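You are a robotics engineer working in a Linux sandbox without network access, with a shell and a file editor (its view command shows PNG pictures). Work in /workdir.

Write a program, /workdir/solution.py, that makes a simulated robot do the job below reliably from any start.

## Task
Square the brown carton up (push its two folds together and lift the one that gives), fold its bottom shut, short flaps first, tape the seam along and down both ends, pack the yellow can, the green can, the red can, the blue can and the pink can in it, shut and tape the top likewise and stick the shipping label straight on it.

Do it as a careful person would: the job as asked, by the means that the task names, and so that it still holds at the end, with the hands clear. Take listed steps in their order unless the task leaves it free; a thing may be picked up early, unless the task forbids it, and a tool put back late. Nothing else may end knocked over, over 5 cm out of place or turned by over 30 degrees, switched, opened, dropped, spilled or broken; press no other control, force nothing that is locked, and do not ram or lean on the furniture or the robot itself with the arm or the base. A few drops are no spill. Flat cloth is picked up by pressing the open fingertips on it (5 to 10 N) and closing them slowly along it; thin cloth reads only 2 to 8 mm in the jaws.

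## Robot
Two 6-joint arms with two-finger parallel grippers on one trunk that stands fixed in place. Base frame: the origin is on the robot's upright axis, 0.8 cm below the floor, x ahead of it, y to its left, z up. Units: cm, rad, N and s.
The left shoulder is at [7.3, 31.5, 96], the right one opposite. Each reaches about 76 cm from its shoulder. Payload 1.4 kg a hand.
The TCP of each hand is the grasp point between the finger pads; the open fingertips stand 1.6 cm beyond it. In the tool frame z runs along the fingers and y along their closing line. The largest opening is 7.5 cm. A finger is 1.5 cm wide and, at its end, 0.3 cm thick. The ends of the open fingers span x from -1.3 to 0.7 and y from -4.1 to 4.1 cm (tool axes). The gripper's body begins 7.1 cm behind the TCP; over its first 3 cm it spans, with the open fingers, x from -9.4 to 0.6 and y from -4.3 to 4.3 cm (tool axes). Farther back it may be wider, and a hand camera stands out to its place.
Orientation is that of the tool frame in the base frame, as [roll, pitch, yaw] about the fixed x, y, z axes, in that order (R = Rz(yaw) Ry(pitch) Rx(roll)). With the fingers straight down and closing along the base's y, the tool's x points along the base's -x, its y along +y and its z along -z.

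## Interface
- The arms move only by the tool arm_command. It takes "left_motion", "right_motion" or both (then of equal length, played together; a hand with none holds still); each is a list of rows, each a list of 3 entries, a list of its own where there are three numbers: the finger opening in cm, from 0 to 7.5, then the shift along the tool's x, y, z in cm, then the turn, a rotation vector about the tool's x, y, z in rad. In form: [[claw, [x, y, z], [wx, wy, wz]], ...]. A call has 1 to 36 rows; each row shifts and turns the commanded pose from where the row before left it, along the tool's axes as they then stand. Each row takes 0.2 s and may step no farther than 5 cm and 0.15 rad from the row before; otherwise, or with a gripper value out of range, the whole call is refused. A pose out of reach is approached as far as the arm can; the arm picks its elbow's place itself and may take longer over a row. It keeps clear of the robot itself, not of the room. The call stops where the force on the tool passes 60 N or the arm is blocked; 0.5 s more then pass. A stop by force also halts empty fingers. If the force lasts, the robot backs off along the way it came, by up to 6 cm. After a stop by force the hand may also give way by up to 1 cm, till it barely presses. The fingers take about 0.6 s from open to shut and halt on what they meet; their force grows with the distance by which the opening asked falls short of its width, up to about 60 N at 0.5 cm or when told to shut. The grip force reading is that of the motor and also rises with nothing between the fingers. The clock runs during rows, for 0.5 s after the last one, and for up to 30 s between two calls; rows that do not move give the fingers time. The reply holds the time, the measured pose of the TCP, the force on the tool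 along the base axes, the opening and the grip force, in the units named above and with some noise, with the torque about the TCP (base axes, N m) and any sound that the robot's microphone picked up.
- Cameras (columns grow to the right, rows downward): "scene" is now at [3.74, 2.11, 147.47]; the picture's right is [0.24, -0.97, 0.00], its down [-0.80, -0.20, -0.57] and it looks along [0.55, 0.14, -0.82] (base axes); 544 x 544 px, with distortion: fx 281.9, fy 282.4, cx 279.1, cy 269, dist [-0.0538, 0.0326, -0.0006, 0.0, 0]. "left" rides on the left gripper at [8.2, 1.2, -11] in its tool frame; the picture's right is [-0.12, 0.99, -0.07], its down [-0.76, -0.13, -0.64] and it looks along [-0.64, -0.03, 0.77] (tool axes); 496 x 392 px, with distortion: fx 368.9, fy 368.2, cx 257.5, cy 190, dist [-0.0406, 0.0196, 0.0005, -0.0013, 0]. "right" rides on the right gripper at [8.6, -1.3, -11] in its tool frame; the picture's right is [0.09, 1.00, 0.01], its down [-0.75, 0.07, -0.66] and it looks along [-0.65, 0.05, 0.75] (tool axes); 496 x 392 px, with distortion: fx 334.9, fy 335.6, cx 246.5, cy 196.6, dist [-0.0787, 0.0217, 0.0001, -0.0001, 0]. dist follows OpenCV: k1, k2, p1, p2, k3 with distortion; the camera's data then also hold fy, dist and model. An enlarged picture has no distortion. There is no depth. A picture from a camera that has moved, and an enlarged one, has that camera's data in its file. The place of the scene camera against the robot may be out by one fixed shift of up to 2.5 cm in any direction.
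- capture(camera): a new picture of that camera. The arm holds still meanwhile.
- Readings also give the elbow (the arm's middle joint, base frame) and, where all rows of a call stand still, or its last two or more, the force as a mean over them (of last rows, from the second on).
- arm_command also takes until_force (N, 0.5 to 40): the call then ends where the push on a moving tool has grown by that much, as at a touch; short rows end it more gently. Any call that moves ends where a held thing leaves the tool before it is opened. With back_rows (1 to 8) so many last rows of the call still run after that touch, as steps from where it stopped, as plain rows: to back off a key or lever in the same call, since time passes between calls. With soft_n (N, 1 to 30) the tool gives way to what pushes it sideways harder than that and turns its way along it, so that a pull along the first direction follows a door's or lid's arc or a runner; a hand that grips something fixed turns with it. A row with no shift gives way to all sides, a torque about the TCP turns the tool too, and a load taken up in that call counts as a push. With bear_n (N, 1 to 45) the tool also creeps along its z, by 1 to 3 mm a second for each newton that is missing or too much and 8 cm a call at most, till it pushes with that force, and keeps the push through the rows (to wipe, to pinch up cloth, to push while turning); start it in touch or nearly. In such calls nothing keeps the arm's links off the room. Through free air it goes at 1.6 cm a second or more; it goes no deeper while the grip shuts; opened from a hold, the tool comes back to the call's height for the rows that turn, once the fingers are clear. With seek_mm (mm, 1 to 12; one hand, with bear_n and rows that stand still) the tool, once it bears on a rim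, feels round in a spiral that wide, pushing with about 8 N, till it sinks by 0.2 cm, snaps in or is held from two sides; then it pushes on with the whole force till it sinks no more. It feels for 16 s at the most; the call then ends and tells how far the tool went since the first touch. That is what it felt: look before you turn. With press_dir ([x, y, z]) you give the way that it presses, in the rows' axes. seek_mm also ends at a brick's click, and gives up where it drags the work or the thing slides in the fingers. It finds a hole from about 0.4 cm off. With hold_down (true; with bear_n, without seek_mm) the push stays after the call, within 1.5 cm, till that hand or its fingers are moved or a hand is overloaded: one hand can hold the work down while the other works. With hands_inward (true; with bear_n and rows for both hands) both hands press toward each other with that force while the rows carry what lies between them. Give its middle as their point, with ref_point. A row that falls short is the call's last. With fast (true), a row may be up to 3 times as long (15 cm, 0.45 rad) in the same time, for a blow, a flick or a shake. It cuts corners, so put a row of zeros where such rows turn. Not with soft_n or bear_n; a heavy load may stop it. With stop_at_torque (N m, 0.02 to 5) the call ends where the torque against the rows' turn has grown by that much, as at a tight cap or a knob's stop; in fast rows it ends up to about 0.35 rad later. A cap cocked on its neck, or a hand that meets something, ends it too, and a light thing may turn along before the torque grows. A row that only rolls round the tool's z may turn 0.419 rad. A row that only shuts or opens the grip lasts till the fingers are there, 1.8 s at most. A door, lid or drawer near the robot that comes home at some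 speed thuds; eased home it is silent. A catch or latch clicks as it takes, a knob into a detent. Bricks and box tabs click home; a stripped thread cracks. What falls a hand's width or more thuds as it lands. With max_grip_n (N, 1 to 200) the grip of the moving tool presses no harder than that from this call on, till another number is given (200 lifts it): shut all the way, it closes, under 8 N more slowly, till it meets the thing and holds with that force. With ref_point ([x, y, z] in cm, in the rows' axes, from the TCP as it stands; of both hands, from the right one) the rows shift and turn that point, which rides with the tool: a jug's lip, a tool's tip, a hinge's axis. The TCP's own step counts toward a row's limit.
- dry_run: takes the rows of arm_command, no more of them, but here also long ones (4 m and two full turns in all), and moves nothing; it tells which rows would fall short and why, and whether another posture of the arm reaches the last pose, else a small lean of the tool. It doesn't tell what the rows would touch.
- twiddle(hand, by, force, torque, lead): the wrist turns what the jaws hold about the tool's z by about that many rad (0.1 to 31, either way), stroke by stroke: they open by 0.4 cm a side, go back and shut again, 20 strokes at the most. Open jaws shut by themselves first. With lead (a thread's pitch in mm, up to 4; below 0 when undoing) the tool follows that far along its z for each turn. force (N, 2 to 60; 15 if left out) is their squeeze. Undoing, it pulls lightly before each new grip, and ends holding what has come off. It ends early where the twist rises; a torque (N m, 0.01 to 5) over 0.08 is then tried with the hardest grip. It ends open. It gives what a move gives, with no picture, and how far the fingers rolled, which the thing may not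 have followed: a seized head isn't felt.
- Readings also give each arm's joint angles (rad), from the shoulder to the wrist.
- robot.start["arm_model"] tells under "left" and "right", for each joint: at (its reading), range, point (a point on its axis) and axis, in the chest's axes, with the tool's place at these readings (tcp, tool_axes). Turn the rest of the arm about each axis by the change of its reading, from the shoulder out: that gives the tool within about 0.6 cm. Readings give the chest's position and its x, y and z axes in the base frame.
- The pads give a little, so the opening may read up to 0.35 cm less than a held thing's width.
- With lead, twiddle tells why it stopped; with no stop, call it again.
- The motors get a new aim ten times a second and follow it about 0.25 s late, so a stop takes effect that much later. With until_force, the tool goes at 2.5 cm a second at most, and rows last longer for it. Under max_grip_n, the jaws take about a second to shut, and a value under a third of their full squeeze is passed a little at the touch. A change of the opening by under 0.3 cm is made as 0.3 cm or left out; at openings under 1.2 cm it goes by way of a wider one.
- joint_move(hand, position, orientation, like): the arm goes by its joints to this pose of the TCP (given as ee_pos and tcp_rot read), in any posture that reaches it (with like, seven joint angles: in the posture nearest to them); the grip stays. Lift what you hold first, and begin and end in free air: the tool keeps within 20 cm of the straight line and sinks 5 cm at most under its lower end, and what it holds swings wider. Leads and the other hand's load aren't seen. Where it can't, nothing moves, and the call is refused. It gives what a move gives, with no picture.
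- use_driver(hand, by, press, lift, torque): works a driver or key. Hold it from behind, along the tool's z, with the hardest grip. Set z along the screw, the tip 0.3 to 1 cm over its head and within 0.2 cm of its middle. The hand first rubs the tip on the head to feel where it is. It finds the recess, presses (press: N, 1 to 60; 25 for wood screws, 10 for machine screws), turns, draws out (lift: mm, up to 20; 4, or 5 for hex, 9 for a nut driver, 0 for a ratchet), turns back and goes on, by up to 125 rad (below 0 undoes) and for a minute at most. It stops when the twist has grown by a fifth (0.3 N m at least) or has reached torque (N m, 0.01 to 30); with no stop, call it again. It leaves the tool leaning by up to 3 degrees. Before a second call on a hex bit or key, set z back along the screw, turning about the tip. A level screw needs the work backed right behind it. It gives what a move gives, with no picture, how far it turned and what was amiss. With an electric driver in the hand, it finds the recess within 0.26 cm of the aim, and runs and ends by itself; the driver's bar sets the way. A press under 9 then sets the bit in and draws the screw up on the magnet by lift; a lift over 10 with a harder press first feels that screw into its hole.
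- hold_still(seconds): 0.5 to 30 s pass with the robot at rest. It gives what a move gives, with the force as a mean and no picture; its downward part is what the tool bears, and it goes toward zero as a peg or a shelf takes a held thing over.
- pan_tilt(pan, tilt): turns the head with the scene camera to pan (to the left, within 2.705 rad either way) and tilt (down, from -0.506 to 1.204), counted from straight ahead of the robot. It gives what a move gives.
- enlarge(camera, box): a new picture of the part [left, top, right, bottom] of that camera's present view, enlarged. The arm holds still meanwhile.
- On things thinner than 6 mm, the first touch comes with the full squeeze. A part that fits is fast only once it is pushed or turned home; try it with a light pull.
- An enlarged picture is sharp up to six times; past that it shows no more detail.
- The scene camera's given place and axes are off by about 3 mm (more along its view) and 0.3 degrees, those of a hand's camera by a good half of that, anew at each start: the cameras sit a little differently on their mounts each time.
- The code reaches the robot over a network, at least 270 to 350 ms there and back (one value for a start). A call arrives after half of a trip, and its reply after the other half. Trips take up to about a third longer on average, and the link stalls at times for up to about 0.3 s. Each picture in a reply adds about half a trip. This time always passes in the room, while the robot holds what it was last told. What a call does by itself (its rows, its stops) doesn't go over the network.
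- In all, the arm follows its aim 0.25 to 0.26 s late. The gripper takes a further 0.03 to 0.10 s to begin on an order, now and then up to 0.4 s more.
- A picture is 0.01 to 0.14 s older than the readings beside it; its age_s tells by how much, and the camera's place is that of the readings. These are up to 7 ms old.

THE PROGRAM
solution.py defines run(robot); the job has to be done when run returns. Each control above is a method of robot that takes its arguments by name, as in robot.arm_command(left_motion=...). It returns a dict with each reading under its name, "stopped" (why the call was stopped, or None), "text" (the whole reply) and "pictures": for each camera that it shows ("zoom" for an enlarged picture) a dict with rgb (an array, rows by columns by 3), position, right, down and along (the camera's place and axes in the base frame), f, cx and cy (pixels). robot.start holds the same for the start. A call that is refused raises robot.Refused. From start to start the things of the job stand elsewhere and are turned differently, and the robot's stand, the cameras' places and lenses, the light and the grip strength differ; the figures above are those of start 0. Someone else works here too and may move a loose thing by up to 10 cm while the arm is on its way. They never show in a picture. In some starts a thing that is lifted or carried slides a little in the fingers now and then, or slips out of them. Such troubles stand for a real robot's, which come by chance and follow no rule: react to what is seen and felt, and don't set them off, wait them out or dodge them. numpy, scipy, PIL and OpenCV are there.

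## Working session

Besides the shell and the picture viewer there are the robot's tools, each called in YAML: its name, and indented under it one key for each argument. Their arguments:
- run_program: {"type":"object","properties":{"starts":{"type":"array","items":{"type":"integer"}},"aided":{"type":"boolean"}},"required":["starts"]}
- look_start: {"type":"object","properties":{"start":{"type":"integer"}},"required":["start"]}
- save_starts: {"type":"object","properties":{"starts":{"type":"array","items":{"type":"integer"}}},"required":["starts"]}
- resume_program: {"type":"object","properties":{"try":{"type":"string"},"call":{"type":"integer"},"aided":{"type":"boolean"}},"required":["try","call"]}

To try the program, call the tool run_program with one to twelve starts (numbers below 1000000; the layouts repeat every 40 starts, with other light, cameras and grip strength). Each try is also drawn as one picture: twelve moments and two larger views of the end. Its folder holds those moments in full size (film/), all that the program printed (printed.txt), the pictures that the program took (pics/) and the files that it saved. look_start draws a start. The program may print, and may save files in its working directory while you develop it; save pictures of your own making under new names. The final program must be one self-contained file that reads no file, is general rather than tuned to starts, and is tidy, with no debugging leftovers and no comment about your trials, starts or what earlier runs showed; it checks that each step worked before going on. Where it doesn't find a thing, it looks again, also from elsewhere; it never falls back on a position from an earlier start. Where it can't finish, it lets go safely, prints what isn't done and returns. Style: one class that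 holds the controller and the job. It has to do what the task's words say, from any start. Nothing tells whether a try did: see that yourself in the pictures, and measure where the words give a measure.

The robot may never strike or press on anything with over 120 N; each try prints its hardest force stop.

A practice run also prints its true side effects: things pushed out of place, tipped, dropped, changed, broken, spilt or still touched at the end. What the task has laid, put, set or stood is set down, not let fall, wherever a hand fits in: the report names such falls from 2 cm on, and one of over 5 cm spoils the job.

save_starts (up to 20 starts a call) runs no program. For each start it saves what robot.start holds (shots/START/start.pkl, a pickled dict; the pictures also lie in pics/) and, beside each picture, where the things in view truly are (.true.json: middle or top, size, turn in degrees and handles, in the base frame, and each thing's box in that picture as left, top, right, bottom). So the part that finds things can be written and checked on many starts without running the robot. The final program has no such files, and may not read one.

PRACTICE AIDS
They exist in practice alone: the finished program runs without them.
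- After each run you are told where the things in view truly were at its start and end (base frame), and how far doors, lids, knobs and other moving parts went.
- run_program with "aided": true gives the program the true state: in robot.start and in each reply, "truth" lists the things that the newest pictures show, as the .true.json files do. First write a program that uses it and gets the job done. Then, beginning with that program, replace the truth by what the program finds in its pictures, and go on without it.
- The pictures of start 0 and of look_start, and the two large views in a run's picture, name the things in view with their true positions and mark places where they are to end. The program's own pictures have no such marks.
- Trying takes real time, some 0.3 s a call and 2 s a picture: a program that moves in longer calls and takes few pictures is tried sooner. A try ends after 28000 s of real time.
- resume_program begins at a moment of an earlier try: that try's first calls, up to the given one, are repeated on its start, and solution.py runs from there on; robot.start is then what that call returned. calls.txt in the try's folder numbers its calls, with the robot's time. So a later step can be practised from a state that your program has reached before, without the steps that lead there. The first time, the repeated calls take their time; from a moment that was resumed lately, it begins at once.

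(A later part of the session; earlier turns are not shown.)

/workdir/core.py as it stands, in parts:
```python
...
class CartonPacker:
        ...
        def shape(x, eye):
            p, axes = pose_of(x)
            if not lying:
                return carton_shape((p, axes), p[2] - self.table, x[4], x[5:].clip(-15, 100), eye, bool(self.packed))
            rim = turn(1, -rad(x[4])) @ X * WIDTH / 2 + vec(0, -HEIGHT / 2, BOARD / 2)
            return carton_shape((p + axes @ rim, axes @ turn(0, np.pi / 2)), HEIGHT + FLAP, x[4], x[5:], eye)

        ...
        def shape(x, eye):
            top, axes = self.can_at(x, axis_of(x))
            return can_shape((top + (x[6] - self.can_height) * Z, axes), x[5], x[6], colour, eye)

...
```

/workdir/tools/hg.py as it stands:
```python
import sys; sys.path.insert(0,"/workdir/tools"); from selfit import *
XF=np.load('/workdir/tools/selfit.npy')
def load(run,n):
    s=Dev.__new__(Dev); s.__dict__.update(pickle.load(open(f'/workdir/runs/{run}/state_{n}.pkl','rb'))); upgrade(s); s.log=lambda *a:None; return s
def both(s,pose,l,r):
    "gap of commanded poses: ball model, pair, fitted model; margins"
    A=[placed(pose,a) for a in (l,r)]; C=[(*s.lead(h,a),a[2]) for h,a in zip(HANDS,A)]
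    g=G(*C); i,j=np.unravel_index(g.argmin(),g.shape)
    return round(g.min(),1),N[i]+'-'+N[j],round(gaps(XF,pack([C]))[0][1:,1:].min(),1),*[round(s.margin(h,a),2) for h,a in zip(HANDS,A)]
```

```bash
cd /workdir && grep -n "TRUNK\|JOINT_LOW\|JOINT_HIGH\|PARKED" src/00_head.py | cut -c1-260; python3 - <<'E'
import sys; sys.path.insert(0,"/workdir/tools")
from hg import *; from o import *
for f in sorted(glob.glob('runs/101_start162/truth_*.json')+glob.glob('runs/064_start2/truth_*.json')):
    for t in json.load(open(f)):
        if 'gun' in t['name'] or 'feeder' in t['name']: print(f[-20:],{k:v for k,v in t.items() if k in('name','centre','yaw')}); 
im=cv2.imread('runs/101_start162/film.png'); print(im.shape)
cv2.imwrite('/tmp/m.jpg',im[im.shape[0]//2:])
E

```

```text
31:JOINT_LOW = vec(-2.583, -1.536, 0.035, -1.536, 0.035, -2.059)
32:JOINT_HIGH = vec(3.019, 2.059, 3.054, 1.536, 3.107, 2.059)
37:PARKED = vec(-0.75, 0.1, 1.5, 1.2, 1.57, 0)
43:TRUNK = [(vec(0, 0, 83.2), EYE, vec(16.7, 45, 4.7)), (vec(5, 30, 90), EYE, vec(5, 5, 8)),
110:    return q, min((q - JOINT_LOW).min(), (JOINT_HIGH - q).min(), (upper + fore - span) / 10)
tart2/truth_004.json {'name': 'label feeder', 'centre': [12.1, -63.1, 77.3], 'yaw': -131.0}
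tart2/truth_004.json {'name': 'red tape gun', 'centre': [-0.8, -47.2, 76.5], 'yaw': -129.0}
tart2/truth_005.json {'name': 'label feeder', 'centre': [12.1, -63.1, 77.3], 'yaw': -131.0}
tart2/truth_005.json {'name': 'red tape gun', 'centre': [-0.8, -47.2, 76.5], 'yaw': -129.0}
tart2/truth_007.json {'name': 'label feeder', 'centre': [12.1, -63.1, 77.3], 'yaw': -131.0}
tart2/truth_007.json {'name': 'red tape gun', 'centre': [-0.8, -47.2, 76.5], 'yaw': -129.0}
tart2/truth_009.json {'name': 'label feeder', 'centre': [12.1, -63.1, 77.3], 'yaw': -131.0}
tart2/truth_009.json {'name': 'red tape gun', 'centre': [-0.8, -47.2, 76.5], 'yaw': -129.0}
tart2/truth_011.json {'name': 'label feeder', 'centre': [12.1, -63.1, 77.3], 'yaw': -131.0}
tart2/truth_011.json {'name': 'red tape gun', 'centre': [-0.8, -47.2, 76.5], 'yaw': -129.0}
tart2/truth_013.json {'name': 'label feeder', 'centre': [12.1, -63.1, 77.3], 'yaw': -131.0}
tart2/truth_015.json {'name': 'label feeder', 'centre': [12.1, -63.1, 77.3], 'yaw': -131.0}
tart2/truth_017.json {'name': 'label feeder', 'centre': [12.1, -63.1, 77.3], 'yaw': -131.0}
tart2/truth_021.json {'name': 'label feeder', 'centre': [12.1, -63.1, 77.3], 'yaw': -131.0}
tart2/truth_023.json {'name': 'label feeder', 'centre': [12.1, -63.1, 77.3], 'yaw': -131.0}
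tart2/truth_023.json {'name': 'red tape gun', 'centre': [-0.8, -47.2, 76.5], 'yaw': -129.0}
tart2/truth_044.json {'name': 'label feeder', 'centre': [12.1, -63.1, 77.3], 'yaw': -131.0}
tart2/truth_044.json {'name': 'red tape gun', 'centre': [-0.8, -47.2, 76.5], 'yaw': -129.0}
tart2/truth_045.json {'name': 'label feeder', 'centre': [12.1, -63.1, 77.3], 'yaw': -131.0}
tart2/truth_045.json {'name': 'red tape gun', 'centre': [-0.8, -47.2, 76.5], 'yaw': -129.0}
tart2/truth_046.json {'name': 'label feeder', 'centre': [12.1, -63.1, 77.3], 'yaw': -131.0}
tart2/truth_046.json {'name': 'red tape gun', 'centre': [-0.8, -47.2, 76.5], 'yaw': -129.0}
tart2/truth_047.json {'name': 'label feeder', 'centre': [12.1, -63.1, 77.3], 'yaw': -131.0}
tart2/truth_047.json {'name': 'red tape gun', 'centre': [-0.8, -47.2, 76.5], 'yaw': -129.0}
tart2/truth_048.json {'name': 'label feeder', 'centre': [12.1, -63.1, 77.3], 'yaw': -131.0}
tart2/truth_048.json {'name': 'red tape gun', 'centre': [-0.8, -47.2, 76.5], 'yaw': -129.0}
tart2/truth_049.json {'name': 'label feeder', 'centre': [12.1, -63.1, 77.3], 'yaw': -131.0}
tart2/truth_049.json {'name': 'red tape gun', 'centre': [-0.8, -47.2, 76.5], 'yaw': -129.0}
rt162/truth_004.json {'name': 'label feeder', 'centre': [12.1, -63.1, 77.3], 'yaw': -131.0}
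rt162/truth_004.json {'name': 'red tape gun', 'centre': [-0.8, -47.2, 76.5], 'yaw': -129.0}
rt162/truth_005.json {'name': 'label feeder', 'centre': [12.1, -63.1, 77.3], 'yaw': -131.0}
rt162/truth_005.json {'name': 'red tape gun', 'centre': [-0.8, -47.2, 76.5], 'yaw': -129.0}
rt162/truth_007.json {'name': 'label feeder', 'centre': [12.1, -63.1, 77.3], 'yaw': -131.0}
rt162/truth_009.json {'name': 'label feeder', 'centre': [12.1, -63.1, 77.3], 'yaw': -131.0}
rt162/truth_009.json {'name': 'red tape gun', 'centre': [-0.8, -47.2, 76.5], 'yaw': -129.0}
rt162/truth_011.json {'name': 'label feeder', 'centre': [12.1, -63.1, 77.3], 'yaw': -131.0}
rt162/truth_011.json {'name': 'red tape gun', 'centre': [-0.8, -47.2, 76.5], 'yaw': -129.0}
rt162/truth_013.json {'name': 'label feeder', 'centre': [12.1, -63.1, 77.3], 'yaw': -131.0}
rt162/truth_015.json {'name': 'label feeder', 'centre': [12.1, -63.1, 77.3], 'yaw': -131.0}
rt162/truth_017.json {'name': 'label feeder', 'centre': [12.1, -63.1, 77.3], 'yaw': -131.0}
rt162/truth_019.json {'name': 'label feeder', 'centre': [12.1, -63.1, 77.3], 'yaw': -131.0}
rt162/truth_021.json {'name': 'label feeder', 'centre': [12.1, -63.1, 77.3], 'yaw': -131.0}
rt162/truth_025.json {'name': 'label feeder', 'centre': [12.1, -63.1, 77.3], 'yaw': -131.0}
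rt162/truth_025.json {'name': 'red tape gun', 'centre': [-0.8, -47.2, 76.5], 'yaw': -129.0}
rt162/truth_027.json {'name': 'label feeder', 'centre': [12.1, -63.1, 77.3], 'yaw': -131.0}
rt162/truth_029.json {'name': 'label feeder', 'centre': [12.1, -63.1, 77.3], 'yaw': -131.0}
rt162/truth_031.json {'name': 'label feeder', 'centre': [12.1, -63.1, 77.3], 'yaw': -131.0}
rt162/truth_031.json {'name': 'red tape gun', 'centre': [-0.8, -47.2, 76.5], 'yaw': -129.0}
rt162/truth_033.json {'name': 'label feeder', 'centre': [12.1, -63.1, 77.3], 'yaw': -131.0}
rt162/truth_035.json {'name': 'label feeder', 'centre': [12.1, -63.1, 77.3], 'yaw': -131.0}
rt162/truth_037.json {'name': 'label feeder', 'centre': [12.1, -63.1, 77.3], 'yaw': -131.0}
rt162/truth_039.json {'name': 'label feeder', 'centre': [12.1, -63.1, 77.3], 'yaw': -131.0}
rt162/truth_076.json {'name': 'label feeder', 'centre': [12.1, -63.1, 77.3], 'yaw': -131.0}
rt162/truth_076.json {'name': 'red tape gun', 'centre': [-0.8, -47.2, 76.5], 'yaw': -129.0}
rt162/truth_080.json {'name': 'label feeder', 'centre': [12.1, -63.1, 77.3], 'yaw': -131.0}
rt162/truth_080.json {'name': 'red tape gun', 'centre': [-0.8, -47.2, 76.5], 'yaw': -129.0}
rt162/truth_081.json {'name': 'label feeder', 'centre': [12.1, -63.1, 77.3], 'yaw': -131.0}
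rt162/truth_081.json {'name': 'red tape gun', 'centre': [-0.8, -47.2, 76.5], 'yaw': -129.0}
rt162/truth_082.json {'name': 'label feeder', 'centre': [12.1, -63.1, 77.3], 'yaw': -131.0}
rt162/truth_082.json {'name': 'red tape gun', 'centre': [-0.8, -47.2, 76.5], 'yaw': -129.0}
rt162/truth_083.json {'name': 'label feeder', 'centre': [12.1, -63.1, 77.3], 'yaw': -131.0}
rt162/truth_083.json {'name': 'red tape gun', 'centre': [-0.8, -47.2, 76.5], 'yaw': -129.0}
rt162/truth_084.json {'name': 'label feeder', 'centre': [12.1, -63.1, 77.3], 'yaw': -131.0}
rt162/truth_084.json {'name': 'red tape gun', 'centre': [-0.8, -47.2, 76.5], 'yaw': -129.0}
rt162/truth_085.json {'name': 'label feeder', 'centre': [12.1, -63.1, 77.3], 'yaw': -131.0}
rt162/truth_085.json {'name': 'red tape gun', 'centre': [-0.8, -47.2, 76.5], 'yaw': -129.0}
rt162/truth_087.json {'name': 'label feeder', 'centre': [12.1, -63.1, 77.3], 'yaw': -131.0}
rt162/truth_087.json {'name': 'red tape gun', 'centre': [-0.8, -47.2, 76.5], 'yaw': -129.0}
rt162/truth_089.json {'name': 'label feeder', 'centre': [12.1, -63.1, 77.3], 'yaw': -131.0}
rt162/truth_089.json {'name': 'red tape gun', 'centre': [-0.8, -47.2, 76.5], 'yaw': -129.0}
rt162/truth_091.json {'name': 'label feeder', 'centre': [12.1, -63.1, 77.3], 'yaw': -131.0}
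rt162/truth_094.json {'name': 'label feeder', 'centre': [12.1, -63.1, 77.3], 'yaw': -131.0}
(1000, 1280, 3)
```

View /tmp/m.jpg

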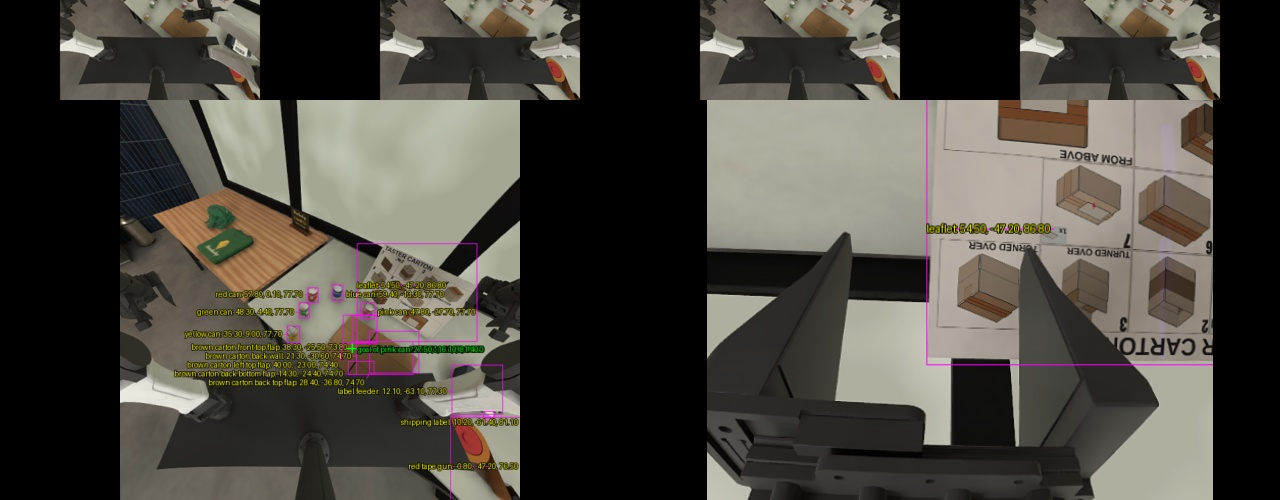

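run_program:
  starts: [401,403,404,405,406,407,408,409,410,411,412,413]
  aided: true

```text
start 401: the program ran to its end; ended at 653 s after 330 calls; force stops 0; side effects: none; picture: runs/134_start401/film.png
truly, at the start (base frame, cm): brown carton middle [36.1, 5.3, 74.5], turned -75.0 degrees; yellow can middle [44.6, 42.0, 78.8], turned 10.0 degrees; brown carton inside top [31.3, 4.0, 82.2], turned -75.0 degrees; green can middle [54.4, 36.8, 78.8], turned 45.0 degrees; red can middle [36.0, 34.3, 78.8], turned -176.0 degrees; blue can middle [57.5, 14.4, 78.8], turned 140.0 degrees; pink can middle [21.4, 27.6, 78.8], turned -117.0 degrees; shipping label middle [55.8, -27.5, 81.9], turned -105.0 degrees; brown carton front bottom flap middle [27.0, 2.9, 74.5], turned to 0.0 degrees (shut 90.0, open 0.0); brown carton left bottom flap middle [26.6, 5.9, 75.2], turned to 0.0 degrees (shut 90.0, open 0.0); brown carton back bottom flap middle [30.9, -11.6, 75.5], turned to 0.0 degrees (shut 90.0, open 0.0); brown carton left wall middle [35.3, 8.2, 75.2], turned to 2.0 degrees (shut 90.0, open 0.0); brown carton back wall middle [39.9, -9.2, 75.5], turned to 178.0 degrees (shut 90.0, open 0.0); brown carton left top flap middle [44.0, 10.5, 75.2], turned to 0.0 degrees (shut 90.0, open 0.0); brown carton front top flap middle [45.1, 7.7, 74.5], turned to 0.0 degrees (shut 90.0, open 0.0); brown carton back top flap middle [49.0, -6.8, 75.5], turned to 0.0 degrees (shut 90.0, open 0.0)
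truly, at the end (base frame, cm): brown carton middle [39.0, -7.7, 87.5], turned -12.0 degrees; yellow can middle [44.6, 42.0, 78.8], turned 10.0 degrees; brown carton inside top [40.6, -0.2, 92.5], turned -12.0 degrees; green can middle [49.4, 52.1, 78.8], turned 65.0 degrees; red can middle [29.5, 39.7, 78.8], turned 164.0 degrees; blue can middle [39.5, 51.7, 78.8], turned 114.0 degrees; pink can middle [21.4, 27.6, 78.8], turned -117.0 degrees; shipping label middle [55.8, -27.5, 81.9], turned -105.0 degrees; red tape gun middle [26.1, -38.5, 78.9], turned -74.0 degrees
truly, parts that move: brown carton front bottom flap turns from 90 (shut) to 0 (open) degrees: 0 at the start, -13.5 to 90.5 on the way, 90.4 at the end; brown carton left bottom flap turns from 90 (shut) to 0 (open) degrees: 0 at the start, -0.3 to 161.6 on the way, 93.2 at the end; brown carton back bottom flap turns from 90 (shut) to 0 (open) degrees: 0 at the start, -12.5 to 90.4 on the way, 90.4 at the end; brown carton left wall turns from 90 (shut) to 0 (open) degrees: 2 at the start, 2 to 135 on the way, 87.4 at the end; brown carton back wall turns from 90 (shut) to 0 (open) degrees: 178 at the start, 45 to 178 on the way, 92.6 at the end; brown carton left top flap turns from 90 (shut) to 0 (open) degrees: 0 at the start, -1.3 to 0 on the way, -1.2 at the end; brown carton front top flap turns from 90 (shut) to 0 (open) degrees: 0 at the start, -1.2 to 1.3 on the way, 1 at the end; brown carton back top flap turns from 90 (shut) to 0 (open) degrees: 0 at the start, 0 to 1.1 on the way, 1.1 at the end
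Trying again: the tape gun slipped out of the hand.
Trying again: the tape gun could not be gripped.
Stopped: the tape gun could not be gripped. Not done: taping the bottom, turning the carton over, packing the cans, folding the top shut, taping the top, putting the tape gun back, sticking the label on.

start 403: the program ran to its end; ended at 1276 s after 554 calls; force stops 0; side effects: none; picture: runs/134_start403/film.png
truly, at the start (base frame, cm): brown carton middle [39.9, 15.5, 74.3], turned -94.0 degrees; yellow can middle [30.1, 47.1, 78.6], turned 27.0 degrees; brown carton inside top [34.9, 15.8, 82.0], turned -94.0 degrees; green can middle [57.2, 35.0, 78.6], turned -155.0 degrees; red can middle [44.7, 58.0, 78.6], turned 126.0 degrees; blue can middle [54.5, 47.5, 78.6], turned -72.0 degrees; pink can middle [40.9, 37.7, 78.6], turned -18.0 degrees; shipping label middle [64.4, -17.0, 81.6], turned -91.0 degrees; red tape gun middle [46.1, -28.9, 77.0], turned -121.0 degrees; brown carton right wall middle [38.7, -2.5, 74.6], turned to 2.0 degrees (shut 90.0, open 0.0); brown carton right top flap middle [47.7, -3.1, 74.6], turned to -0.0 degrees (shut 90.0, open 0.0); label feeder middle [67.0, -17.0, 77.9], turned -91.0 degrees; brown carton back wall middle [38.9, 0.5, 75.2], turned to 178.0 degrees (shut 90.0, open 0.0); brown carton back top flap middle [48.3, -0.1, 75.2], turned to 0.0 degrees (shut 90.0, open 0.0); brown carton back bottom flap middle [29.6, 1.1, 75.2], turned to 0.0 degrees (shut 90.0, open 0.0); brown carton left bottom flap middle [31.1, 19.1, 74.9], turned to 0.0 degrees (shut 90.0, open 0.0)
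truly, at the end (base frame, cm): brown carton middle [44.4, -3.9, 79.9], turned -153.0 degrees; yellow can middle [47.4, 2.8, 79.3], turned -34.0 degrees; green can middle [41.5, 0.2, 79.0], turned -86.0 degrees; red can middle [35.2, -3.6, 79.3], turned -73.0 degrees; pink can middle [34.6, 4.3, 79.3], turned 120.0 degrees; shipping label middle [42.1, -0.1, 85.6], turned -62.0 degrees; red tape gun middle [44.8, -28.9, 77.0], turned -122.0 degrees
truly, parts that move: brown carton right wall turns from 90 (shut) to 0 (open) degrees: 2 at the start, 2 to 135 on the way, 87.4 at the end; brown carton right top flap turns from 90 (shut) to 0 (open) degrees: -0 at the start, -0.1 to 98 on the way, 89.9 at the end; brown carton back wall turns from 90 (shut) to 0 (open) degrees: 178 at the start, 45 to 178 on the way, 92.6 at the end; brown carton back top flap turns from 90 (shut) to 0 (open) degrees: 0 at the start, -13.5 to 90.3 on the way, 90.2 at the end; brown carton back bottom flap turns from 90 (shut) to 0 (open) degrees: 0 at the start, -12.4 to 90.4 on the way, 90 at the end; brown carton left bottom flap turns from 90 (shut) to 0 (open) degrees: 0 at the start, -0.7 to 161.3 on the way, 89.7 at the end; brown carton left top flap turns from 90 (shut) to 0 (open) degrees: 0 at the start, -0.6 to 97 on the way, 89.9 at the end; brown carton front top flap turns from 90 (shut) to 0 (open) degrees: 0 at the start, -13.5 to 90.5 on the way, 90.2 at the end
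The carton is packed, taped and labelled.

start 404: the program ran to its end; ended at 1230 s after 545 calls; force stops 0; side effects: none; picture: runs/134_start404/film.png
truly, at the start (base frame, cm): brown carton middle [44.4, 3.4, 73.3], turned -74.0 degrees; yellow can middle [65.2, 25.2, 77.4], turned 109.0 degrees; brown carton inside top [39.7, 2.0, 81.0], turned -74.0 degrees; green can middle [46.4, 25.7, 77.4], turned -167.0 degrees; red can middle [43.1, 51.0, 77.4], turned -74.0 degrees; blue can middle [43.5, 36.7, 77.4], turned 105.0 degrees; pink can middle [65.1, 2.0, 77.4], turned -148.0 degrees; shipping label middle [59.0, -32.7, 80.7], turned -112.0 degrees; red tape gun middle [36.8, -39.0, 76.1], turned -72.0 degrees; brown carton right bottom flap middle [40.9, -16.4, 73.6], turned to -0.0 degrees (shut 90.0, open 0.0); brown carton left wall middle [43.6, 6.3, 74.0], turned to 2.0 degrees (shut 90.0, open 0.0); brown carton back bottom flap middle [39.6, -13.6, 74.2], turned to 0.0 degrees (shut 90.0, open 0.0); brown carton left bottom flap middle [35.0, 3.7, 74.0], turned to 0.0 degrees (shut 90.0, open 0.0); brown carton left top flap middle [52.2, 8.8, 74.0], turned to 0.0 degrees (shut 90.0, open 0.0); label feeder middle [61.4, -33.7, 76.9], turned -112.0 degrees; brown carton front bottom flap middle [35.4, 0.7, 73.3], turned to 0.0 degrees (shut 90.0, open 0.0)
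truly, at the end (base frame, cm): brown carton middle [40.4, -7.4, 78.9], turned 168.0 degrees; yellow can middle [46.7, -4.3, 78.1], turned 110.0 degrees; green can middle [40.3, -3.1, 77.8], turned -48.0 degrees; red can middle [33.4, -1.8, 78.2], turned -2.0 degrees; blue can middle [45.6, 3.5, 78.1], turned -107.0 degrees; pink can middle [38.0, 5.0, 78.1], turned 131.0 degrees; shipping label middle [40.7, -2.8, 84.6], turned -101.0 degrees; red tape gun middle [35.8, -40.0, 76.1], turned -69.0 degrees; label feeder middle [61.4, -33.7, 76.9], turned -112.0 degrees
truly, parts that move: brown carton right bottom flap turns from 90 (shut) to 0 (open) degrees: -0 at the start, -7.3 to 160.7 on the way, 89.7 at the end; brown carton left wall turns from 90 (shut) to 0 (open) degrees: 2 at the start, 2 to 135 on the way, 87.4 at the end; brown carton back bottom flap turns from 90 (shut) to 0 (open) degrees: 0 at the start, -13.9 to 90.5 on the way, 90 at the end; brown carton left bottom flap turns from 90 (shut) to 0 (open) degrees: 0 at the start, -0.5 to 161.1 on the way, 89.7 at the end; brown carton left top flap turns from 90 (shut) to 0 (open) degrees: 0 at the start, -0.9 to 101.5 on the way, 89.9 at the end; brown carton front bottom flap turns from 90 (shut) to 0 (open) degrees: 0 at the start, -12.1 to 90.5 on the way, 90 at the end; brown carton back wall turns from 90 (shut) to 0 (open) degrees: 178 at the start, 45 to 178 on the way, 92.6 at the end; brown carton front top flap turns from 90 (shut) to 0 (open) degrees: 0 at the start, -13.1 to 90.5 on the way, 90.2 at the end
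The carton is packed, taped and labelled.

start 405: the program ran to its end; ended at 1207 s after 555 calls; force stops 0; side effects: none; picture: runs/134_start405/film.png
truly, at the start (base frame, cm): brown carton middle [37.8, 4.3, 73.3], turned -36.0 degrees; yellow can middle [59.3, 34.1, 77.7], turned -52.0 degrees; brown carton inside top [34.9, 0.3, 81.0], turned -36.0 degrees; green can middle [55.3, 25.5, 77.7], turned 121.0 degrees; red can middle [58.0, 10.5, 77.7], turned 145.0 degrees; blue can middle [32.6, 46.6, 77.7], turned -113.0 degrees; pink can middle [41.3, 21.9, 77.7], turned -26.0 degrees; shipping label middle [50.1, -35.6, 80.6], turned -124.0 degrees; brown carton left bottom flap middle [30.1, -1.1, 73.9], turned to 0.0 degrees (shut 90.0, open 0.0); brown carton front bottom flap middle [32.3, -3.2, 73.3], turned to 0.0 degrees (shut 90.0, open 0.0); brown carton left top flap middle [40.7, 13.4, 73.9], turned to 0.0 degrees (shut 90.0, open 0.0); brown carton left wall middle [35.4, 6.1, 73.9], turned to 2.0 degrees (shut 90.0, open 0.0); brown carton front top flap middle [43.4, 11.9, 73.3], turned to 0.0 degrees (shut 90.0, open 0.0); brown carton back bottom flap middle [44.4, -12.1, 74.2], turned to 0.0 degrees (shut 90.0, open 0.0); brown carton back wall middle [49.9, -4.5, 74.2], turned to 178.0 degrees (shut 90.0, open 0.0); brown carton back top flap middle [55.5, 3.0, 74.2], turned to 0.0 degrees (shut 90.0, open 0.0)
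truly, at the end (base frame, cm): brown carton middle [39.8, -7.3, 78.8], turned 167.0 degrees; yellow can middle [45.6, -4.0, 78.4], turned -10.0 degrees; green can middle [39.9, -2.9, 78.1], turned -101.0 degrees; red can middle [33.3, -1.5, 78.4], turned -21.0 degrees; blue can middle [45.3, 3.5, 78.4], turned 114.0 degrees; pink can middle [37.8, 5.1, 78.4], turned -159.0 degrees; shipping label middle [40.1, -2.6, 84.7], turned -100.0 degrees; red tape gun middle [30.6, -38.8, 76.0], turned -80.0 degrees; label feeder middle [52.2, -37.0, 76.9], turned -124.0 degrees
truly, parts that move: brown carton left bottom flap turns from 90 (shut) to 0 (open) degrees: 0 at the start, -0.4 to 161.9 on the way, 89.7 at the end; brown carton front bottom flap turns from 90 (shut) to 0 (open) degrees: 0 at the start, -12.9 to 90.4 on the way, 90 at the end; brown carton left top flap turns from 90 (shut) to 0 (open) degrees: 0 at the start, -0.5 to 96.4 on the way, 89.9 at the end; brown carton left wall turns from 90 (shut) to 0 (open) degrees: 2 at the start, 2 to 135 on the way, 87.4 at the end; brown carton front top flap turns from 90 (shut) to 0 (open) degrees: 0 at the start, -13.6 to 90.3 on the way, 90.2 at the end; brown carton back bottom flap turns from 90 (shut) to 0 (open) degrees: 0 at the start, -12.6 to 90.4 on the way, 90 at the end; brown carton back wall turns from 90 (shut) to 0 (open) degrees: 178 at the start, 45 to 178 on the way, 92.6 at the end; brown carton back top flap turns from 90 (shut) to 0 (open) degrees: 0 at the start, -13.1 to 90.3 on the way, 90.2 at the end
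The carton is packed, taped and labelled.

start 406: the program ran to its end; ended at 1435 s after 631 calls; force stops 0; side effects: none; picture: runs/134_start406/film.png
truly, at the start (base frame, cm): brown carton middle [41.2, 3.6, 74.5], turned -91.0 degrees; yellow can middle [44.5, 34.1, 79.1], turned -139.0 degrees; brown carton inside top [36.2, 3.7, 82.2], turned -91.0 degrees; green can middle [62.3, 2.8, 79.1], turned 131.0 degrees; red can middle [65.9, 26.8, 79.1], turned -118.0 degrees; blue can middle [65.2, 15.8, 79.1], turned -171.0 degrees; pink can middle [29.1, 25.1, 79.1], turned -180.0 degrees; shipping label middle [57.9, -34.4, 81.9], turned -82.0 degrees; brown carton back bottom flap middle [31.5, -11.2, 75.4], turned to 0.0 degrees (shut 90.0, open 0.0); brown carton front bottom flap middle [31.8, 3.8, 74.5], turned to 0.0 degrees (shut 90.0, open 0.0); brown carton back wall middle [40.9, -11.4, 75.4], turned to 178.0 degrees (shut 90.0, open 0.0); brown carton left bottom flap middle [32.3, 6.8, 75.2], turned to 0.0 degrees (shut 90.0, open 0.0); brown carton left wall middle [41.3, 6.6, 75.2], turned to 2.0 degrees (shut 90.0, open 0.0); brown carton back top flap middle [50.3, -11.6, 75.4], turned to 0.0 degrees (shut 90.0, open 0.0); brown carton front top flap middle [50.6, 3.4, 74.5], turned to 0.0 degrees (shut 90.0, open 0.0); brown carton left top flap middle [50.3, 6.4, 75.2], turned to 0.0 degrees (shut 90.0, open 0.0)
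truly, at the end (base frame, cm): brown carton middle [41.1, -7.7, 80.1], turned 167.0 degrees; yellow can middle [47.5, -3.9, 79.8], turned -164.0 degrees; green can middle [41.3, -2.6, 79.4], turned -169.0 degrees; red can middle [34.6, -1.0, 79.8], turned 65.0 degrees; pink can middle [38.8, 4.3, 79.8], turned 168.0 degrees; shipping label middle [41.6, -3.0, 85.8], turned -103.0 degrees; red tape gun middle [32.9, -37.9, 77.2], turned -82.0 degrees; label feeder middle [60.5, -34.0, 78.1], turned -82.0 degrees
truly, parts that move: brown carton back bottom flap turns from 90 (shut) to 0 (open) degrees: 0 at the start, -11.7 to 90.5 on the way, 90 at the end; brown carton front bottom flap turns from 90 (shut) to 0 (open) degrees: 0 at the start, -11.9 to 90.5 on the way, 90 at the end; brown carton back wall turns from 90 (shut) to 0 (open) degrees: 178 at the start, 45 to 178 on the way, 92.6 at the end; brown carton left bottom flap turns from 90 (shut) to 0 (open) degrees: 0 at the start, -0.1 to 162.1 on the way, 89.7 at the end; brown carton left wall turns from 90 (shut) to 0 (open) degrees: 2 at the start, 2 to 135 on the way, 87.4 at the end; brown carton back top flap turns from 90 (shut) to 0 (open) degrees: 0 at the start, -12.6 to 90.3 on the way, 90.2 at the end; brown carton front top flap turns from 90 (shut) to 0 (open) degrees: 0 at the start, -13.3 to 90.4 on the way, 90.2 at the end; brown carton left top flap turns from 90 (shut) to 0 (open) degrees: 0 at the start, -1.1 to 93.2 on the way, 89.9 at the end
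Trying again: the tape did not run from end to end.
The carton is packed, taped and labelled.

start 407: the program ran to its end; ended at 1263 s after 585 calls; force stops 0; side effects: none; picture: runs/134_start407/film.png
truly, at the start (base frame, cm): yellow can middle [48.7, 48.4, 77.8], turned -160.0 degrees; brown carton inside top [44.4, 19.8, 81.0], turned -84.0 degrees; green can middle [66.0, 38.5, 77.8], turned 158.0 degrees; red can middle [66.9, 28.9, 77.8], turned -152.0 degrees; blue can middle [48.6, 56.9, 77.8], turned -87.0 degrees; pink can middle [63.0, 48.5, 77.8], turned 120.0 degrees; shipping label middle [65.7, -23.8, 80.7], turned -84.0 degrees; red tape gun middle [48.3, -24.7, 76.1], turned -114.0 degrees; label feeder middle [68.3, -23.6, 76.9], turned -84.0 degrees; brown carton back bottom flap middle [41.5, 4.5, 74.3], turned to 0.0 degrees (shut 90.0, open 0.0); brown carton right wall middle [51.1, 2.4, 73.6], turned to 2.0 degrees (shut 90.0, open 0.0); brown carton back wall middle [50.8, 5.4, 74.3], turned to 178.0 degrees (shut 90.0, open 0.0); brown carton right top flap middle [60.1, 3.2, 73.6], turned to -0.0 degrees (shut 90.0, open 0.0); brown carton back top flap middle [60.2, 6.3, 74.3], turned to 0.0 degrees (shut 90.0, open 0.0)
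truly, at the end (base frame, cm): brown carton middle [42.3, -7.4, 78.9], turned 166.0 degrees; yellow can middle [49.0, -3.9, 78.6], turned 151.0 degrees; green can middle [42.8, -2.1, 78.2], turned 177.0 degrees; red can middle [36.3, -0.8, 78.6], turned -126.0 degrees; blue can middle [48.2, 3.2, 78.5], turned -161.0 degrees; pink can middle [40.6, 5.0, 78.5], turned 176.0 degrees; shipping label middle [42.9, -3.0, 84.7], turned -104.0 degrees; red tape gun middle [48.0, -24.9, 76.1], turned -104.0 degrees
truly, parts that move: brown carton back bottom flap turns from 90 (shut) to 0 (open) degrees: 0 at the start, -13.3 to 90.4 on the way, 90 at the end; brown carton right wall turns from 90 (shut) to 0 (open) degrees: 2 at the start, 2 to 135 on the way, 87.4 at the end; brown carton back wall turns from 90 (shut) to 0 (open) degrees: 178 at the start, 45 to 178 on the way, 92.6 at the end; brown carton right top flap turns from 90 (shut) to 0 (open) degrees: -0 at the start, -0 to 95.6 on the way, 89.9 at the end; brown carton back top flap turns from 90 (shut) to 0 (open) degrees: 0 at the start, -12.7 to 90.3 on the way, 90.2 at the end; brown carton left bottom flap turns from 90 (shut) to 0 (open) degrees: 0 at the start, -0.1 to 162.1 on the way, 89.7 at the end; brown carton left wall turns from 90 (shut) to 0 (open) degrees: 2 at the start, 2 to 135 on the way, 87.4 at the end; brown carton left top flap turns from 90 (shut) to 0 (open) degrees: 0 at the start, -1.2 to 95.6 on the way, 89.9 at the end
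Trying again: the green can slipped out of the hand.
The carton is packed, taped and labelled.

start 408: the program ran to its end; ended at 1345 s after 605 calls; force stops 0; side effects: none; picture: runs/134_start408/film.png
truly, at the start (base frame, cm): brown carton middle [39.5, 9.0, 75.0], turned -89.0 degrees; yellow can middle [56.9, 37.2, 79.2], turned 179.0 degrees; brown carton inside top [34.6, 9.0, 82.6], turned -89.0 degrees; green can middle [24.0, 31.6, 79.2], turned 72.0 degrees; red can middle [33.2, 29.1, 79.2], turned 147.0 degrees; blue can middle [55.2, 23.3, 79.2], turned 28.0 degrees; pink can middle [34.8, 39.0, 79.2], turned 38.0 degrees; brown carton back bottom flap middle [30.4, -6.1, 75.9], turned to 0.0 degrees (shut 90.0, open 0.0); brown carton front bottom flap middle [30.1, 8.9, 75.0], turned to 0.0 degrees (shut 90.0, open 0.0); brown carton back wall middle [39.8, -5.9, 75.9], turned to 178.0 degrees (shut 90.0, open 0.0); brown carton left bottom flap middle [30.5, 11.9, 75.6], turned to 0.0 degrees (shut 90.0, open 0.0); brown carton left wall middle [39.5, 12.1, 75.6], turned to 2.0 degrees (shut 90.0, open 0.0); brown carton back top flap middle [49.2, -5.8, 75.9], turned to 0.0 degrees (shut 90.0, open 0.0); brown carton front top flap middle [48.9, 9.2, 75.0], turned to 0.0 degrees (shut 90.0, open 0.0); brown carton left top flap middle [48.5, 12.2, 75.6], turned to 0.0 degrees (shut 90.0, open 0.0); red tape gun middle [34.5, -33.8, 77.7], turned -88.0 degrees
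truly, at the end (base frame, cm): brown carton middle [38.9, -7.0, 80.5], turned 161.0 degrees; yellow can middle [45.7, -4.9, 79.9], turned 66.0 degrees; green can middle [39.6, -2.7, 79.5], turned 55.0 degrees; red can middle [33.1, -0.2, 79.9], turned -62.0 degrees; blue can middle [45.8, 3.3, 79.9], turned -71.0 degrees; pink can middle [38.5, 5.7, 79.9], turned -90.0 degrees; shipping label middle [40.5, -2.6, 86.3], turned -108.0 degrees; red tape gun middle [34.1, -34.6, 77.7], turned -88.0 degrees; label feeder middle [54.9, -36.2, 78.5], turned -89.0 degrees
truly, parts that move: brown carton back bottom flap turns from 90 (shut) to 0 (open) degrees: 0 at the start, -13.6 to 90.5 on the way, 90 at the end; brown carton front bottom flap turns from 90 (shut) to 0 (open) degrees: 0 at the start, -12.2 to 90.6 on the way, 90 at the end; brown carton back wall turns from 90 (shut) to 0 (open) degrees: 178 at the start, 45 to 178 on the way, 92.6 at the end; brown carton left bottom flap turns from 90 (shut) to 0 (open) degrees: 0 at the start, -0.1 to 161.6 on the way, 89.7 at the end; brown carton left wall turns from 90 (shut) to 0 (open) degrees: 2 at the start, 2 to 135 on the way, 87.4 at the end; brown carton back top flap turns from 90 (shut) to 0 (open) degrees: 0 at the start, -13.6 to 90.3 on the way, 90.2 at the end; brown carton front top flap turns from 90 (shut) to 0 (open) degrees: 0 at the start, -13.3 to 90.5 on the way, 90.2 at the end; brown carton left top flap turns from 90 (shut) to 0 (open) degrees: 0 at the start, -1 to 99.5 on the way, 89.9 at the end
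Trying again: a move failed: out of reach.
Trying again: the tape gun slipped out of the hand.
The carton is packed, taped and labelled.

start 409: the program ran to its end; ended at 1290 s after 563 calls; force stops 0; side effects: none; picture: runs/134_start409/film.png
truly, at the start (base frame, cm): brown carton middle [40.6, 2.2, 73.5], turned -66.0 degrees; yellow can middle [50.9, 34.1, 77.8], turned -13.0 degrees; brown carton inside top [36.1, 0.2, 81.2], turned -66.0 degrees; green can middle [60.2, 37.1, 77.8], turned 149.0 degrees; red can middle [46.6, 18.7, 77.8], turned 171.0 degrees; blue can middle [63.8, 11.6, 77.8], turned -129.0 degrees; pink can middle [43.0, 37.8, 77.8], turned 167.0 degrees; shipping label middle [54.2, -33.4, 80.8], turned -92.0 degrees; brown carton front bottom flap middle [32.0, -1.5, 73.5], turned to 0.0 degrees (shut 90.0, open 0.0); brown carton left bottom flap middle [31.2, 1.4, 74.2], turned to 0.0 degrees (shut 90.0, open 0.0); brown carton back bottom flap middle [38.0, -15.3, 74.4], turned to 0.0 degrees (shut 90.0, open 0.0); brown carton left wall middle [39.4, 5.0, 74.2], turned to 2.0 degrees (shut 90.0, open 0.0); brown carton back wall middle [46.6, -11.5, 74.4], turned to 178.0 degrees (shut 90.0, open 0.0); brown carton left top flap middle [47.7, 8.6, 74.2], turned to 0.0 degrees (shut 90.0, open 0.0); brown carton front top flap middle [49.2, 6.0, 73.5], turned to 0.0 degrees (shut 90.0, open 0.0); brown carton back top flap middle [55.2, -7.7, 74.4], turned to 0.0 degrees (shut 90.0, open 0.0)
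truly, at the end (base frame, cm): brown carton middle [40.9, -7.5, 79.1], turned 166.0 degrees; yellow can middle [47.7, -4.6, 78.6], turned -46.0 degrees; green can middle [40.7, -3.7, 78.2], turned -39.0 degrees; red can middle [33.9, -1.6, 78.6], turned 36.0 degrees; blue can middle [45.6, 3.2, 78.5], turned 156.0 degrees; pink can middle [39.2, 5.2, 78.6], turned 3.0 degrees; shipping label middle [41.4, -3.1, 84.8], turned -103.0 degrees; red tape gun middle [38.2, -36.3, 76.2], turned -71.0 degrees; label feeder middle [56.8, -33.5, 77.1], turned -92.0 degrees
truly, parts that move: brown carton front bottom flap turns from 90 (shut) to 0 (open) degrees: 0 at the start, -14.2 to 90.4 on the way, 90 at the end; brown carton left bottom flap turns from 90 (shut) to 0 (open) degrees: 0 at the start, -0.5 to 161.3 on the way, 89.7 at the end; brown carton back bottom flap turns from 90 (shut) to 0 (open) degrees: 0 at the start, -12.7 to 90.4 on the way, 90 at the end; brown carton left wall turns from 90 (shut) to 0 (open) degrees: 2 at the start, 2 to 135 on the way, 87.4 at the end; brown carton back wall turns from 90 (shut) to 0 (open) degrees: 178 at the start, 45 to 178 on the way, 92.6 at the end; brown carton left top flap turns from 90 (shut) to 0 (open) degrees: 0 at the start, -0.6 to 97.5 on the way, 89.9 at the end; brown carton front top flap turns from 90 (shut) to 0 (open) degrees: 0 at the start, -13.4 to 90.5 on the way, 90.2 at the end; brown carton back top flap turns from 90 (shut) to 0 (open) degrees: 0 at the start, -13 to 90.3 on the way, 90.2 at the end
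The carton is packed, taped and labelled.

start 410: the program ran to its end; ended at 1293 s after 590 calls; force stops 0; side effects: none; picture: runs/134_start410/film.png
truly, at the start (base frame, cm): brown carton middle [35.3, 6.3, 74.7], turned -106.0 degrees; yellow can middle [48.3, 29.4, 78.7], turned -94.0 degrees; brown carton inside top [30.5, 7.7, 82.4], turned -106.0 degrees; green can middle [35.8, 22.8, 78.7], turned -119.0 degrees; red can middle [61.5, 21.0, 78.7], turned 72.0 degrees; blue can middle [52.0, 38.3, 78.7], turned 172.0 degrees; pink can middle [39.4, 46.6, 78.7], turned 101.0 degrees; brown carton back bottom flap middle [22.0, -5.5, 75.6], turned to 0.0 degrees (shut 90.0, open 0.0); brown carton back wall middle [31.0, -8.1, 75.6], turned to 178.0 degrees (shut 90.0, open 0.0); brown carton front bottom flap middle [26.3, 8.9, 74.7], turned to 0.0 degrees (shut 90.0, open 0.0); brown carton left bottom flap middle [27.5, 11.7, 75.4], turned to 0.0 degrees (shut 90.0, open 0.0); brown carton left wall middle [36.1, 9.2, 75.4], turned to 2.0 degrees (shut 90.0, open 0.0); brown carton back top flap middle [40.0, -10.8, 75.6], turned to 0.0 degrees (shut 90.0, open 0.0); brown carton front top flap middle [44.3, 3.6, 74.7], turned to 0.0 degrees (shut 90.0, open 0.0); brown carton left top flap middle [44.7, 6.6, 75.4], turned to 0.0 degrees (shut 90.0, open 0.0); red tape gun middle [29.0, -35.2, 77.4], turned -87.0 degrees
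truly, at the end (base frame, cm): brown carton middle [45.1, -4.7, 80.3], turned -155.0 degrees; yellow can middle [48.5, 2.4, 79.4], turned -180.0 degrees; green can middle [42.2, -0.6, 79.0], turned 1.0 degrees; red can middle [36.1, -3.6, 79.4], turned -91.0 degrees; pink can middle [36.4, 3.7, 79.4], turned 69.0 degrees; shipping label middle [42.8, -0.8, 86.1], turned -65.0 degrees; red tape gun middle [27.9, -36.9, 77.4], turned -87.0 degrees; label feeder middle [47.8, -36.9, 78.3], turned -56.0 degrees
truly, parts that move: brown carton back bottom flap turns from 90 (shut) to 0 (open) degrees: 0 at the start, -12.6 to 90.5 on the way, 90 at the end; brown carton back wall turns from 90 (shut) to 0 (open) degrees: 178 at the start, 45 to 178 on the way, 92.6 at the end; brown carton front bottom flap turns from 90 (shut) to 0 (open) degrees: 0 at the start, -13.2 to 90.5 on the way, 90 at the end; brown carton left bottom flap turns from 90 (shut) to 0 (open) degrees: 0 at the start, 0 to 162.2 on the way, 89.7 at the end; brown carton left wall turns from 90 (shut) to 0 (open) degrees: 2 at the start, 2 to 135 on the way, 87.4 at the end; brown carton back top flap turns from 90 (shut) to 0 (open) degrees: 0 at the start, -12.9 to 90.3 on the way, 90.2 at the end; brown carton front top flap turns from 90 (shut) to 0 (open) degrees: 0 at the start, -13.2 to 90.3 on the way, 90.2 at the end; brown carton left top flap turns from 90 (shut) to 0 (open) degrees: 0 at the start, -1.2 to 103.3 on the way, 89.9 at the end
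Trying again: the blue can slipped out of the hand.
The carton is packed, taped and labelled.

start 411: the program ran to its end; ended at 1549 s after 728 calls; force stops 0; side effects: none; picture: runs/134_start411/film.png
truly, at the start (base frame, cm): yellow can middle [58.6, 5.2, 77.2], turned 13.0 degrees; brown carton inside top [26.5, 8.5, 80.9], turned -74.0 degrees; green can middle [59.2, 35.5, 77.2], turned 51.0 degrees; red can middle [59.4, 19.7, 77.2], turned -120.0 degrees; blue can middle [60.9, -5.7, 77.2], turned 31.0 degrees; pink can middle [40.9, 32.3, 77.2], turned -34.0 degrees; shipping label middle [60.5, -36.2, 80.6], turned -74.0 degrees; brown carton left top flap middle [39.1, 15.3, 73.9], turned to 0.0 degrees (shut 90.0, open 0.0); brown carton left wall middle [30.4, 12.8, 73.9], turned to 2.0 degrees (shut 90.0, open 0.0); red tape gun middle [39.1, -42.7, 75.9], turned -75.0 degrees; brown carton front top flap middle [40.3, 12.5, 73.2], turned to 0.0 degrees (shut 90.0, open 0.0); brown carton left bottom flap middle [21.8, 10.2, 73.9], turned to 0.0 degrees (shut 90.0, open 0.0); brown carton front bottom flap middle [22.2, 7.2, 73.2], turned to 0.0 degrees (shut 90.0, open 0.0); brown carton back top flap middle [44.4, -1.9, 74.1], turned to 0.0 degrees (shut 90.0, open 0.0); brown carton back wall middle [35.4, -4.5, 74.1], turned to 178.0 degrees (shut 90.0, open 0.0); brown carton right top flap middle [44.9, -4.9, 73.5], turned to -0.0 degrees (shut 90.0, open 0.0)
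truly, at the end (base frame, cm): brown carton middle [40.3, -7.2, 78.8], turned 168.0 degrees; yellow can middle [47.0, -3.3, 77.9], turned 71.0 degrees; green can middle [40.4, -2.3, 77.5], turned 74.0 degrees; red can middle [33.7, -0.8, 77.9], turned -94.0 degrees; pink can middle [38.2, 5.8, 77.9], turned 153.0 degrees; shipping label middle [40.8, -2.5, 84.6], turned -102.0 degrees; red tape gun middle [38.7, -43.2, 75.9], turned -75.0 degrees
truly, parts that move: brown carton left top flap turns from 90 (shut) to 0 (open) degrees: 0 at the start, 0 to 102.9 on the way, 89.9 at the end; brown carton left wall turns from 90 (shut) to 0 (open) degrees: 2 at the start, 2 to 135 on the way, 87.4 at the end; brown carton front top flap turns from 90 (shut) to 0 (open) degrees: 0 at the start, -13.5 to 90.3 on the way, 90.2 at the end; brown carton left bottom flap turns from 90 (shut) to 0 (open) degrees: 0 at the start, -0.4 to 161.3 on the way, 89.7 at the end; brown carton front bottom flap turns from 90 (shut) to 0 (open) degrees: 0 at the start, -14 to 90.5 on the way, 90 at the end; brown carton back top flap turns from 90 (shut) to 0 (open) degrees: 0 at the start, -14.2 to 90.3 on the way, 90.2 at the end; brown carton back wall turns from 90 (shut) to 0 (open) degrees: 178 at the start, 45 to 178 on the way, 92.6 at the end; brown carton right top flap turns from 90 (shut) to 0 (open) degrees: -0 at the start, -0 to 103.9 on the way, 89.9 at the end
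Trying again: the flat carton does not slide.
Trying again: the flat carton does not slide.
Trying again: the flat carton does not slide.
The carton is packed, taped and labelled.

start 412: the program ran to its end; ended at 1206 s after 545 calls; force stops 0; side effects: none; picture: runs/134_start412/film.png
truly, at the start (base frame, cm): brown carton middle [36.4, 8.4, 74.0], turned -97.0 degrees; yellow can middle [54.5, 35.7, 77.9], turned 81.0 degrees; brown carton inside top [31.5, 9.0, 81.7], turned -97.0 degrees; green can middle [38.1, 37.9, 77.9], turned -135.0 degrees; red can middle [30.1, 40.6, 77.9], turned -71.0 degrees; blue can middle [40.4, 30.1, 77.9], turned 77.0 degrees; pink can middle [30.3, 30.3, 77.9], turned -152.0 degrees; shipping label middle [55.4, -33.8, 81.3], turned -89.0 degrees; brown carton back bottom flap middle [25.2, -5.3, 74.9], turned to 0.0 degrees (shut 90.0, open 0.0); brown carton front bottom flap middle [27.1, 9.6, 74.0], turned to 0.0 degrees (shut 90.0, open 0.0); brown carton left bottom flap middle [27.8, 12.5, 74.7], turned to 0.0 degrees (shut 90.0, open 0.0); brown carton back wall middle [34.5, -6.5, 74.9], turned to 178.0 degrees (shut 90.0, open 0.0); brown carton left wall middle [36.8, 11.4, 74.7], turned to 2.0 degrees (shut 90.0, open 0.0); brown carton back top flap middle [43.8, -7.6, 74.9], turned to 0.0 degrees (shut 90.0, open 0.0); brown carton front top flap middle [45.7, 7.2, 74.0], turned to 0.0 degrees (shut 90.0, open 0.0); brown carton left top flap middle [45.7, 10.3, 74.7], turned to 0.0 degrees (shut 90.0, open 0.0)
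truly, at the end (base frame, cm): brown carton middle [39.3, -7.7, 79.6], turned 164.0 degrees; yellow can middle [45.5, -5.1, 78.6], turned -104.0 degrees; green can middle [39.9, -3.1, 78.3], turned -89.0 degrees; red can middle [32.8, -1.5, 78.7], turned 139.0 degrees; blue can middle [45.3, 2.3, 78.6], turned -9.0 degrees; pink can middle [37.4, 4.5, 78.6], turned 141.0 degrees; shipping label middle [39.9, -3.4, 85.4], turned -106.0 degrees; red tape gun middle [32.1, -35.8, 76.7], turned -83.0 degrees; label feeder middle [57.9, -33.7, 77.6], turned -89.0 degrees
truly, parts that move: brown carton back bottom flap turns from 90 (shut) to 0 (open) degrees: 0 at the start, -13.3 to 90.6 on the way, 90 at the end; brown carton front bottom flap turns from 90 (shut) to 0 (open) degrees: 0 at the start, -12.3 to 90.6 on the way, 90 at the end; brown carton left bottom flap turns from 90 (shut) to 0 (open) degrees: 0 at the start, -0.3 to 162.1 on the way, 89.7 at the end; brown carton back wall turns from 90 (shut) to 0 (open) degrees: 178 at the start, 45 to 178 on the way, 92.6 at the end; brown carton left wall turns from 90 (shut) to 0 (open) degrees: 2 at the start, 2 to 135 on the way, 87.4 at the end; brown carton back top flap turns from 90 (shut) to 0 (open) degrees: 0 at the start, -13.2 to 90.3 on the way, 90.2 at the end; brown carton front top flap turns from 90 (shut) to 0 (open) degrees: 0 at the start, -13.2 to 90.6 on the way, 90.2 at the end; brown carton left top flap turns from 90 (shut) to 0 (open) degrees: 0 at the start, -0.7 to 104.1 on the way, 89.9 at the end
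The carton is packed, taped and labelled.

start 413: the program ran to its end; ended at 1146 s after 524 calls; force stops 0; side effects: none; picture: runs/134_start413/film.png
truly, at the start (base frame, cm): brown carton middle [40.1, 21.6, 74.2], turned -94.0 degrees; yellow can middle [42.9, 51.7, 78.2], turned -157.0 degrees; brown carton inside top [35.2, 22.0, 81.9], turned -94.0 degrees; green can middle [41.1, 39.0, 78.2], turned 53.0 degrees; red can middle [35.0, 47.5, 78.2], turned -71.0 degrees; blue can middle [50.2, 53.8, 78.2], turned -177.0 degrees; pink can middle [53.8, 45.3, 78.2], turned 121.0 degrees; shipping label middle [65.9, -20.9, 81.5], turned -66.0 degrees; red tape gun middle [51.1, -30.4, 76.9], turned -101.0 degrees; label feeder middle [68.3, -19.8, 77.8], turned -66.0 degrees; brown carton back wall middle [39.0, 6.7, 75.1], turned to 178.0 degrees (shut 90.0, open 0.0); brown carton back top flap middle [48.4, 6.0, 75.1], turned to 0.0 degrees (shut 90.0, open 0.0); brown carton back bottom flap middle [29.7, 7.4, 75.1], turned to 0.0 degrees (shut 90.0, open 0.0); brown carton left bottom flap middle [31.4, 25.3, 74.8], turned to 0.0 degrees (shut 90.0, open 0.0)
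truly, at the end (base frame, cm): brown carton middle [40.3, -7.3, 79.7], turned 166.0 degrees; yellow can middle [47.3, -4.2, 78.9], turned 176.0 degrees; green can middle [40.3, -3.1, 78.6], turned 131.0 degrees; red can middle [33.8, -1.4, 78.9], turned -13.0 degrees; blue can middle [46.3, 3.2, 78.9], turned 70.0 degrees; pink can middle [38.7, 5.6, 78.9], turned 168.0 degrees; shipping label middle [40.8, -2.5, 85.6], turned -104.0 degrees; red tape gun middle [49.4, -31.4, 76.9], turned -102.0 degrees
truly, parts that move: brown carton back wall turns from 90 (shut) to 0 (open) degrees: 178 at the start, 45 to 178 on the way, 92.6 at the end; brown carton back top flap turns from 90 (shut) to 0 (open) degrees: 0 at the start, -13.3 to 90.3 on the way, 90.2 at the end; brown carton back bottom flap turns from 90 (shut) to 0 (open) degrees: 0 at the start, -13.8 to 90.4 on the way, 90 at the end; brown carton left bottom flap turns from 90 (shut) to 0 (open) degrees: 0 at the start, -0.5 to 161.9 on the way, 89.7 at the end; brown carton left wall turns from 90 (shut) to 0 (open) degrees: 2 at the start, 2 to 135 on the way, 87.4 at the end; brown carton front bottom flap turns from 90 (shut) to 0 (open) degrees: 0 at the start, -11.7 to 90.5 on the way, 90 at the end; brown carton left top flap turns from 90 (shut) to 0 (open) degrees: 0 at the start, -0.8 to 102.4 on the way, 89.9 at the end; brown carton front top flap turns from 90 (shut) to 0 (open) degrees: 0 at the start, -13 to 90.4 on the way, 90.2 at the end
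The carton is packed, taped and labelled.
```

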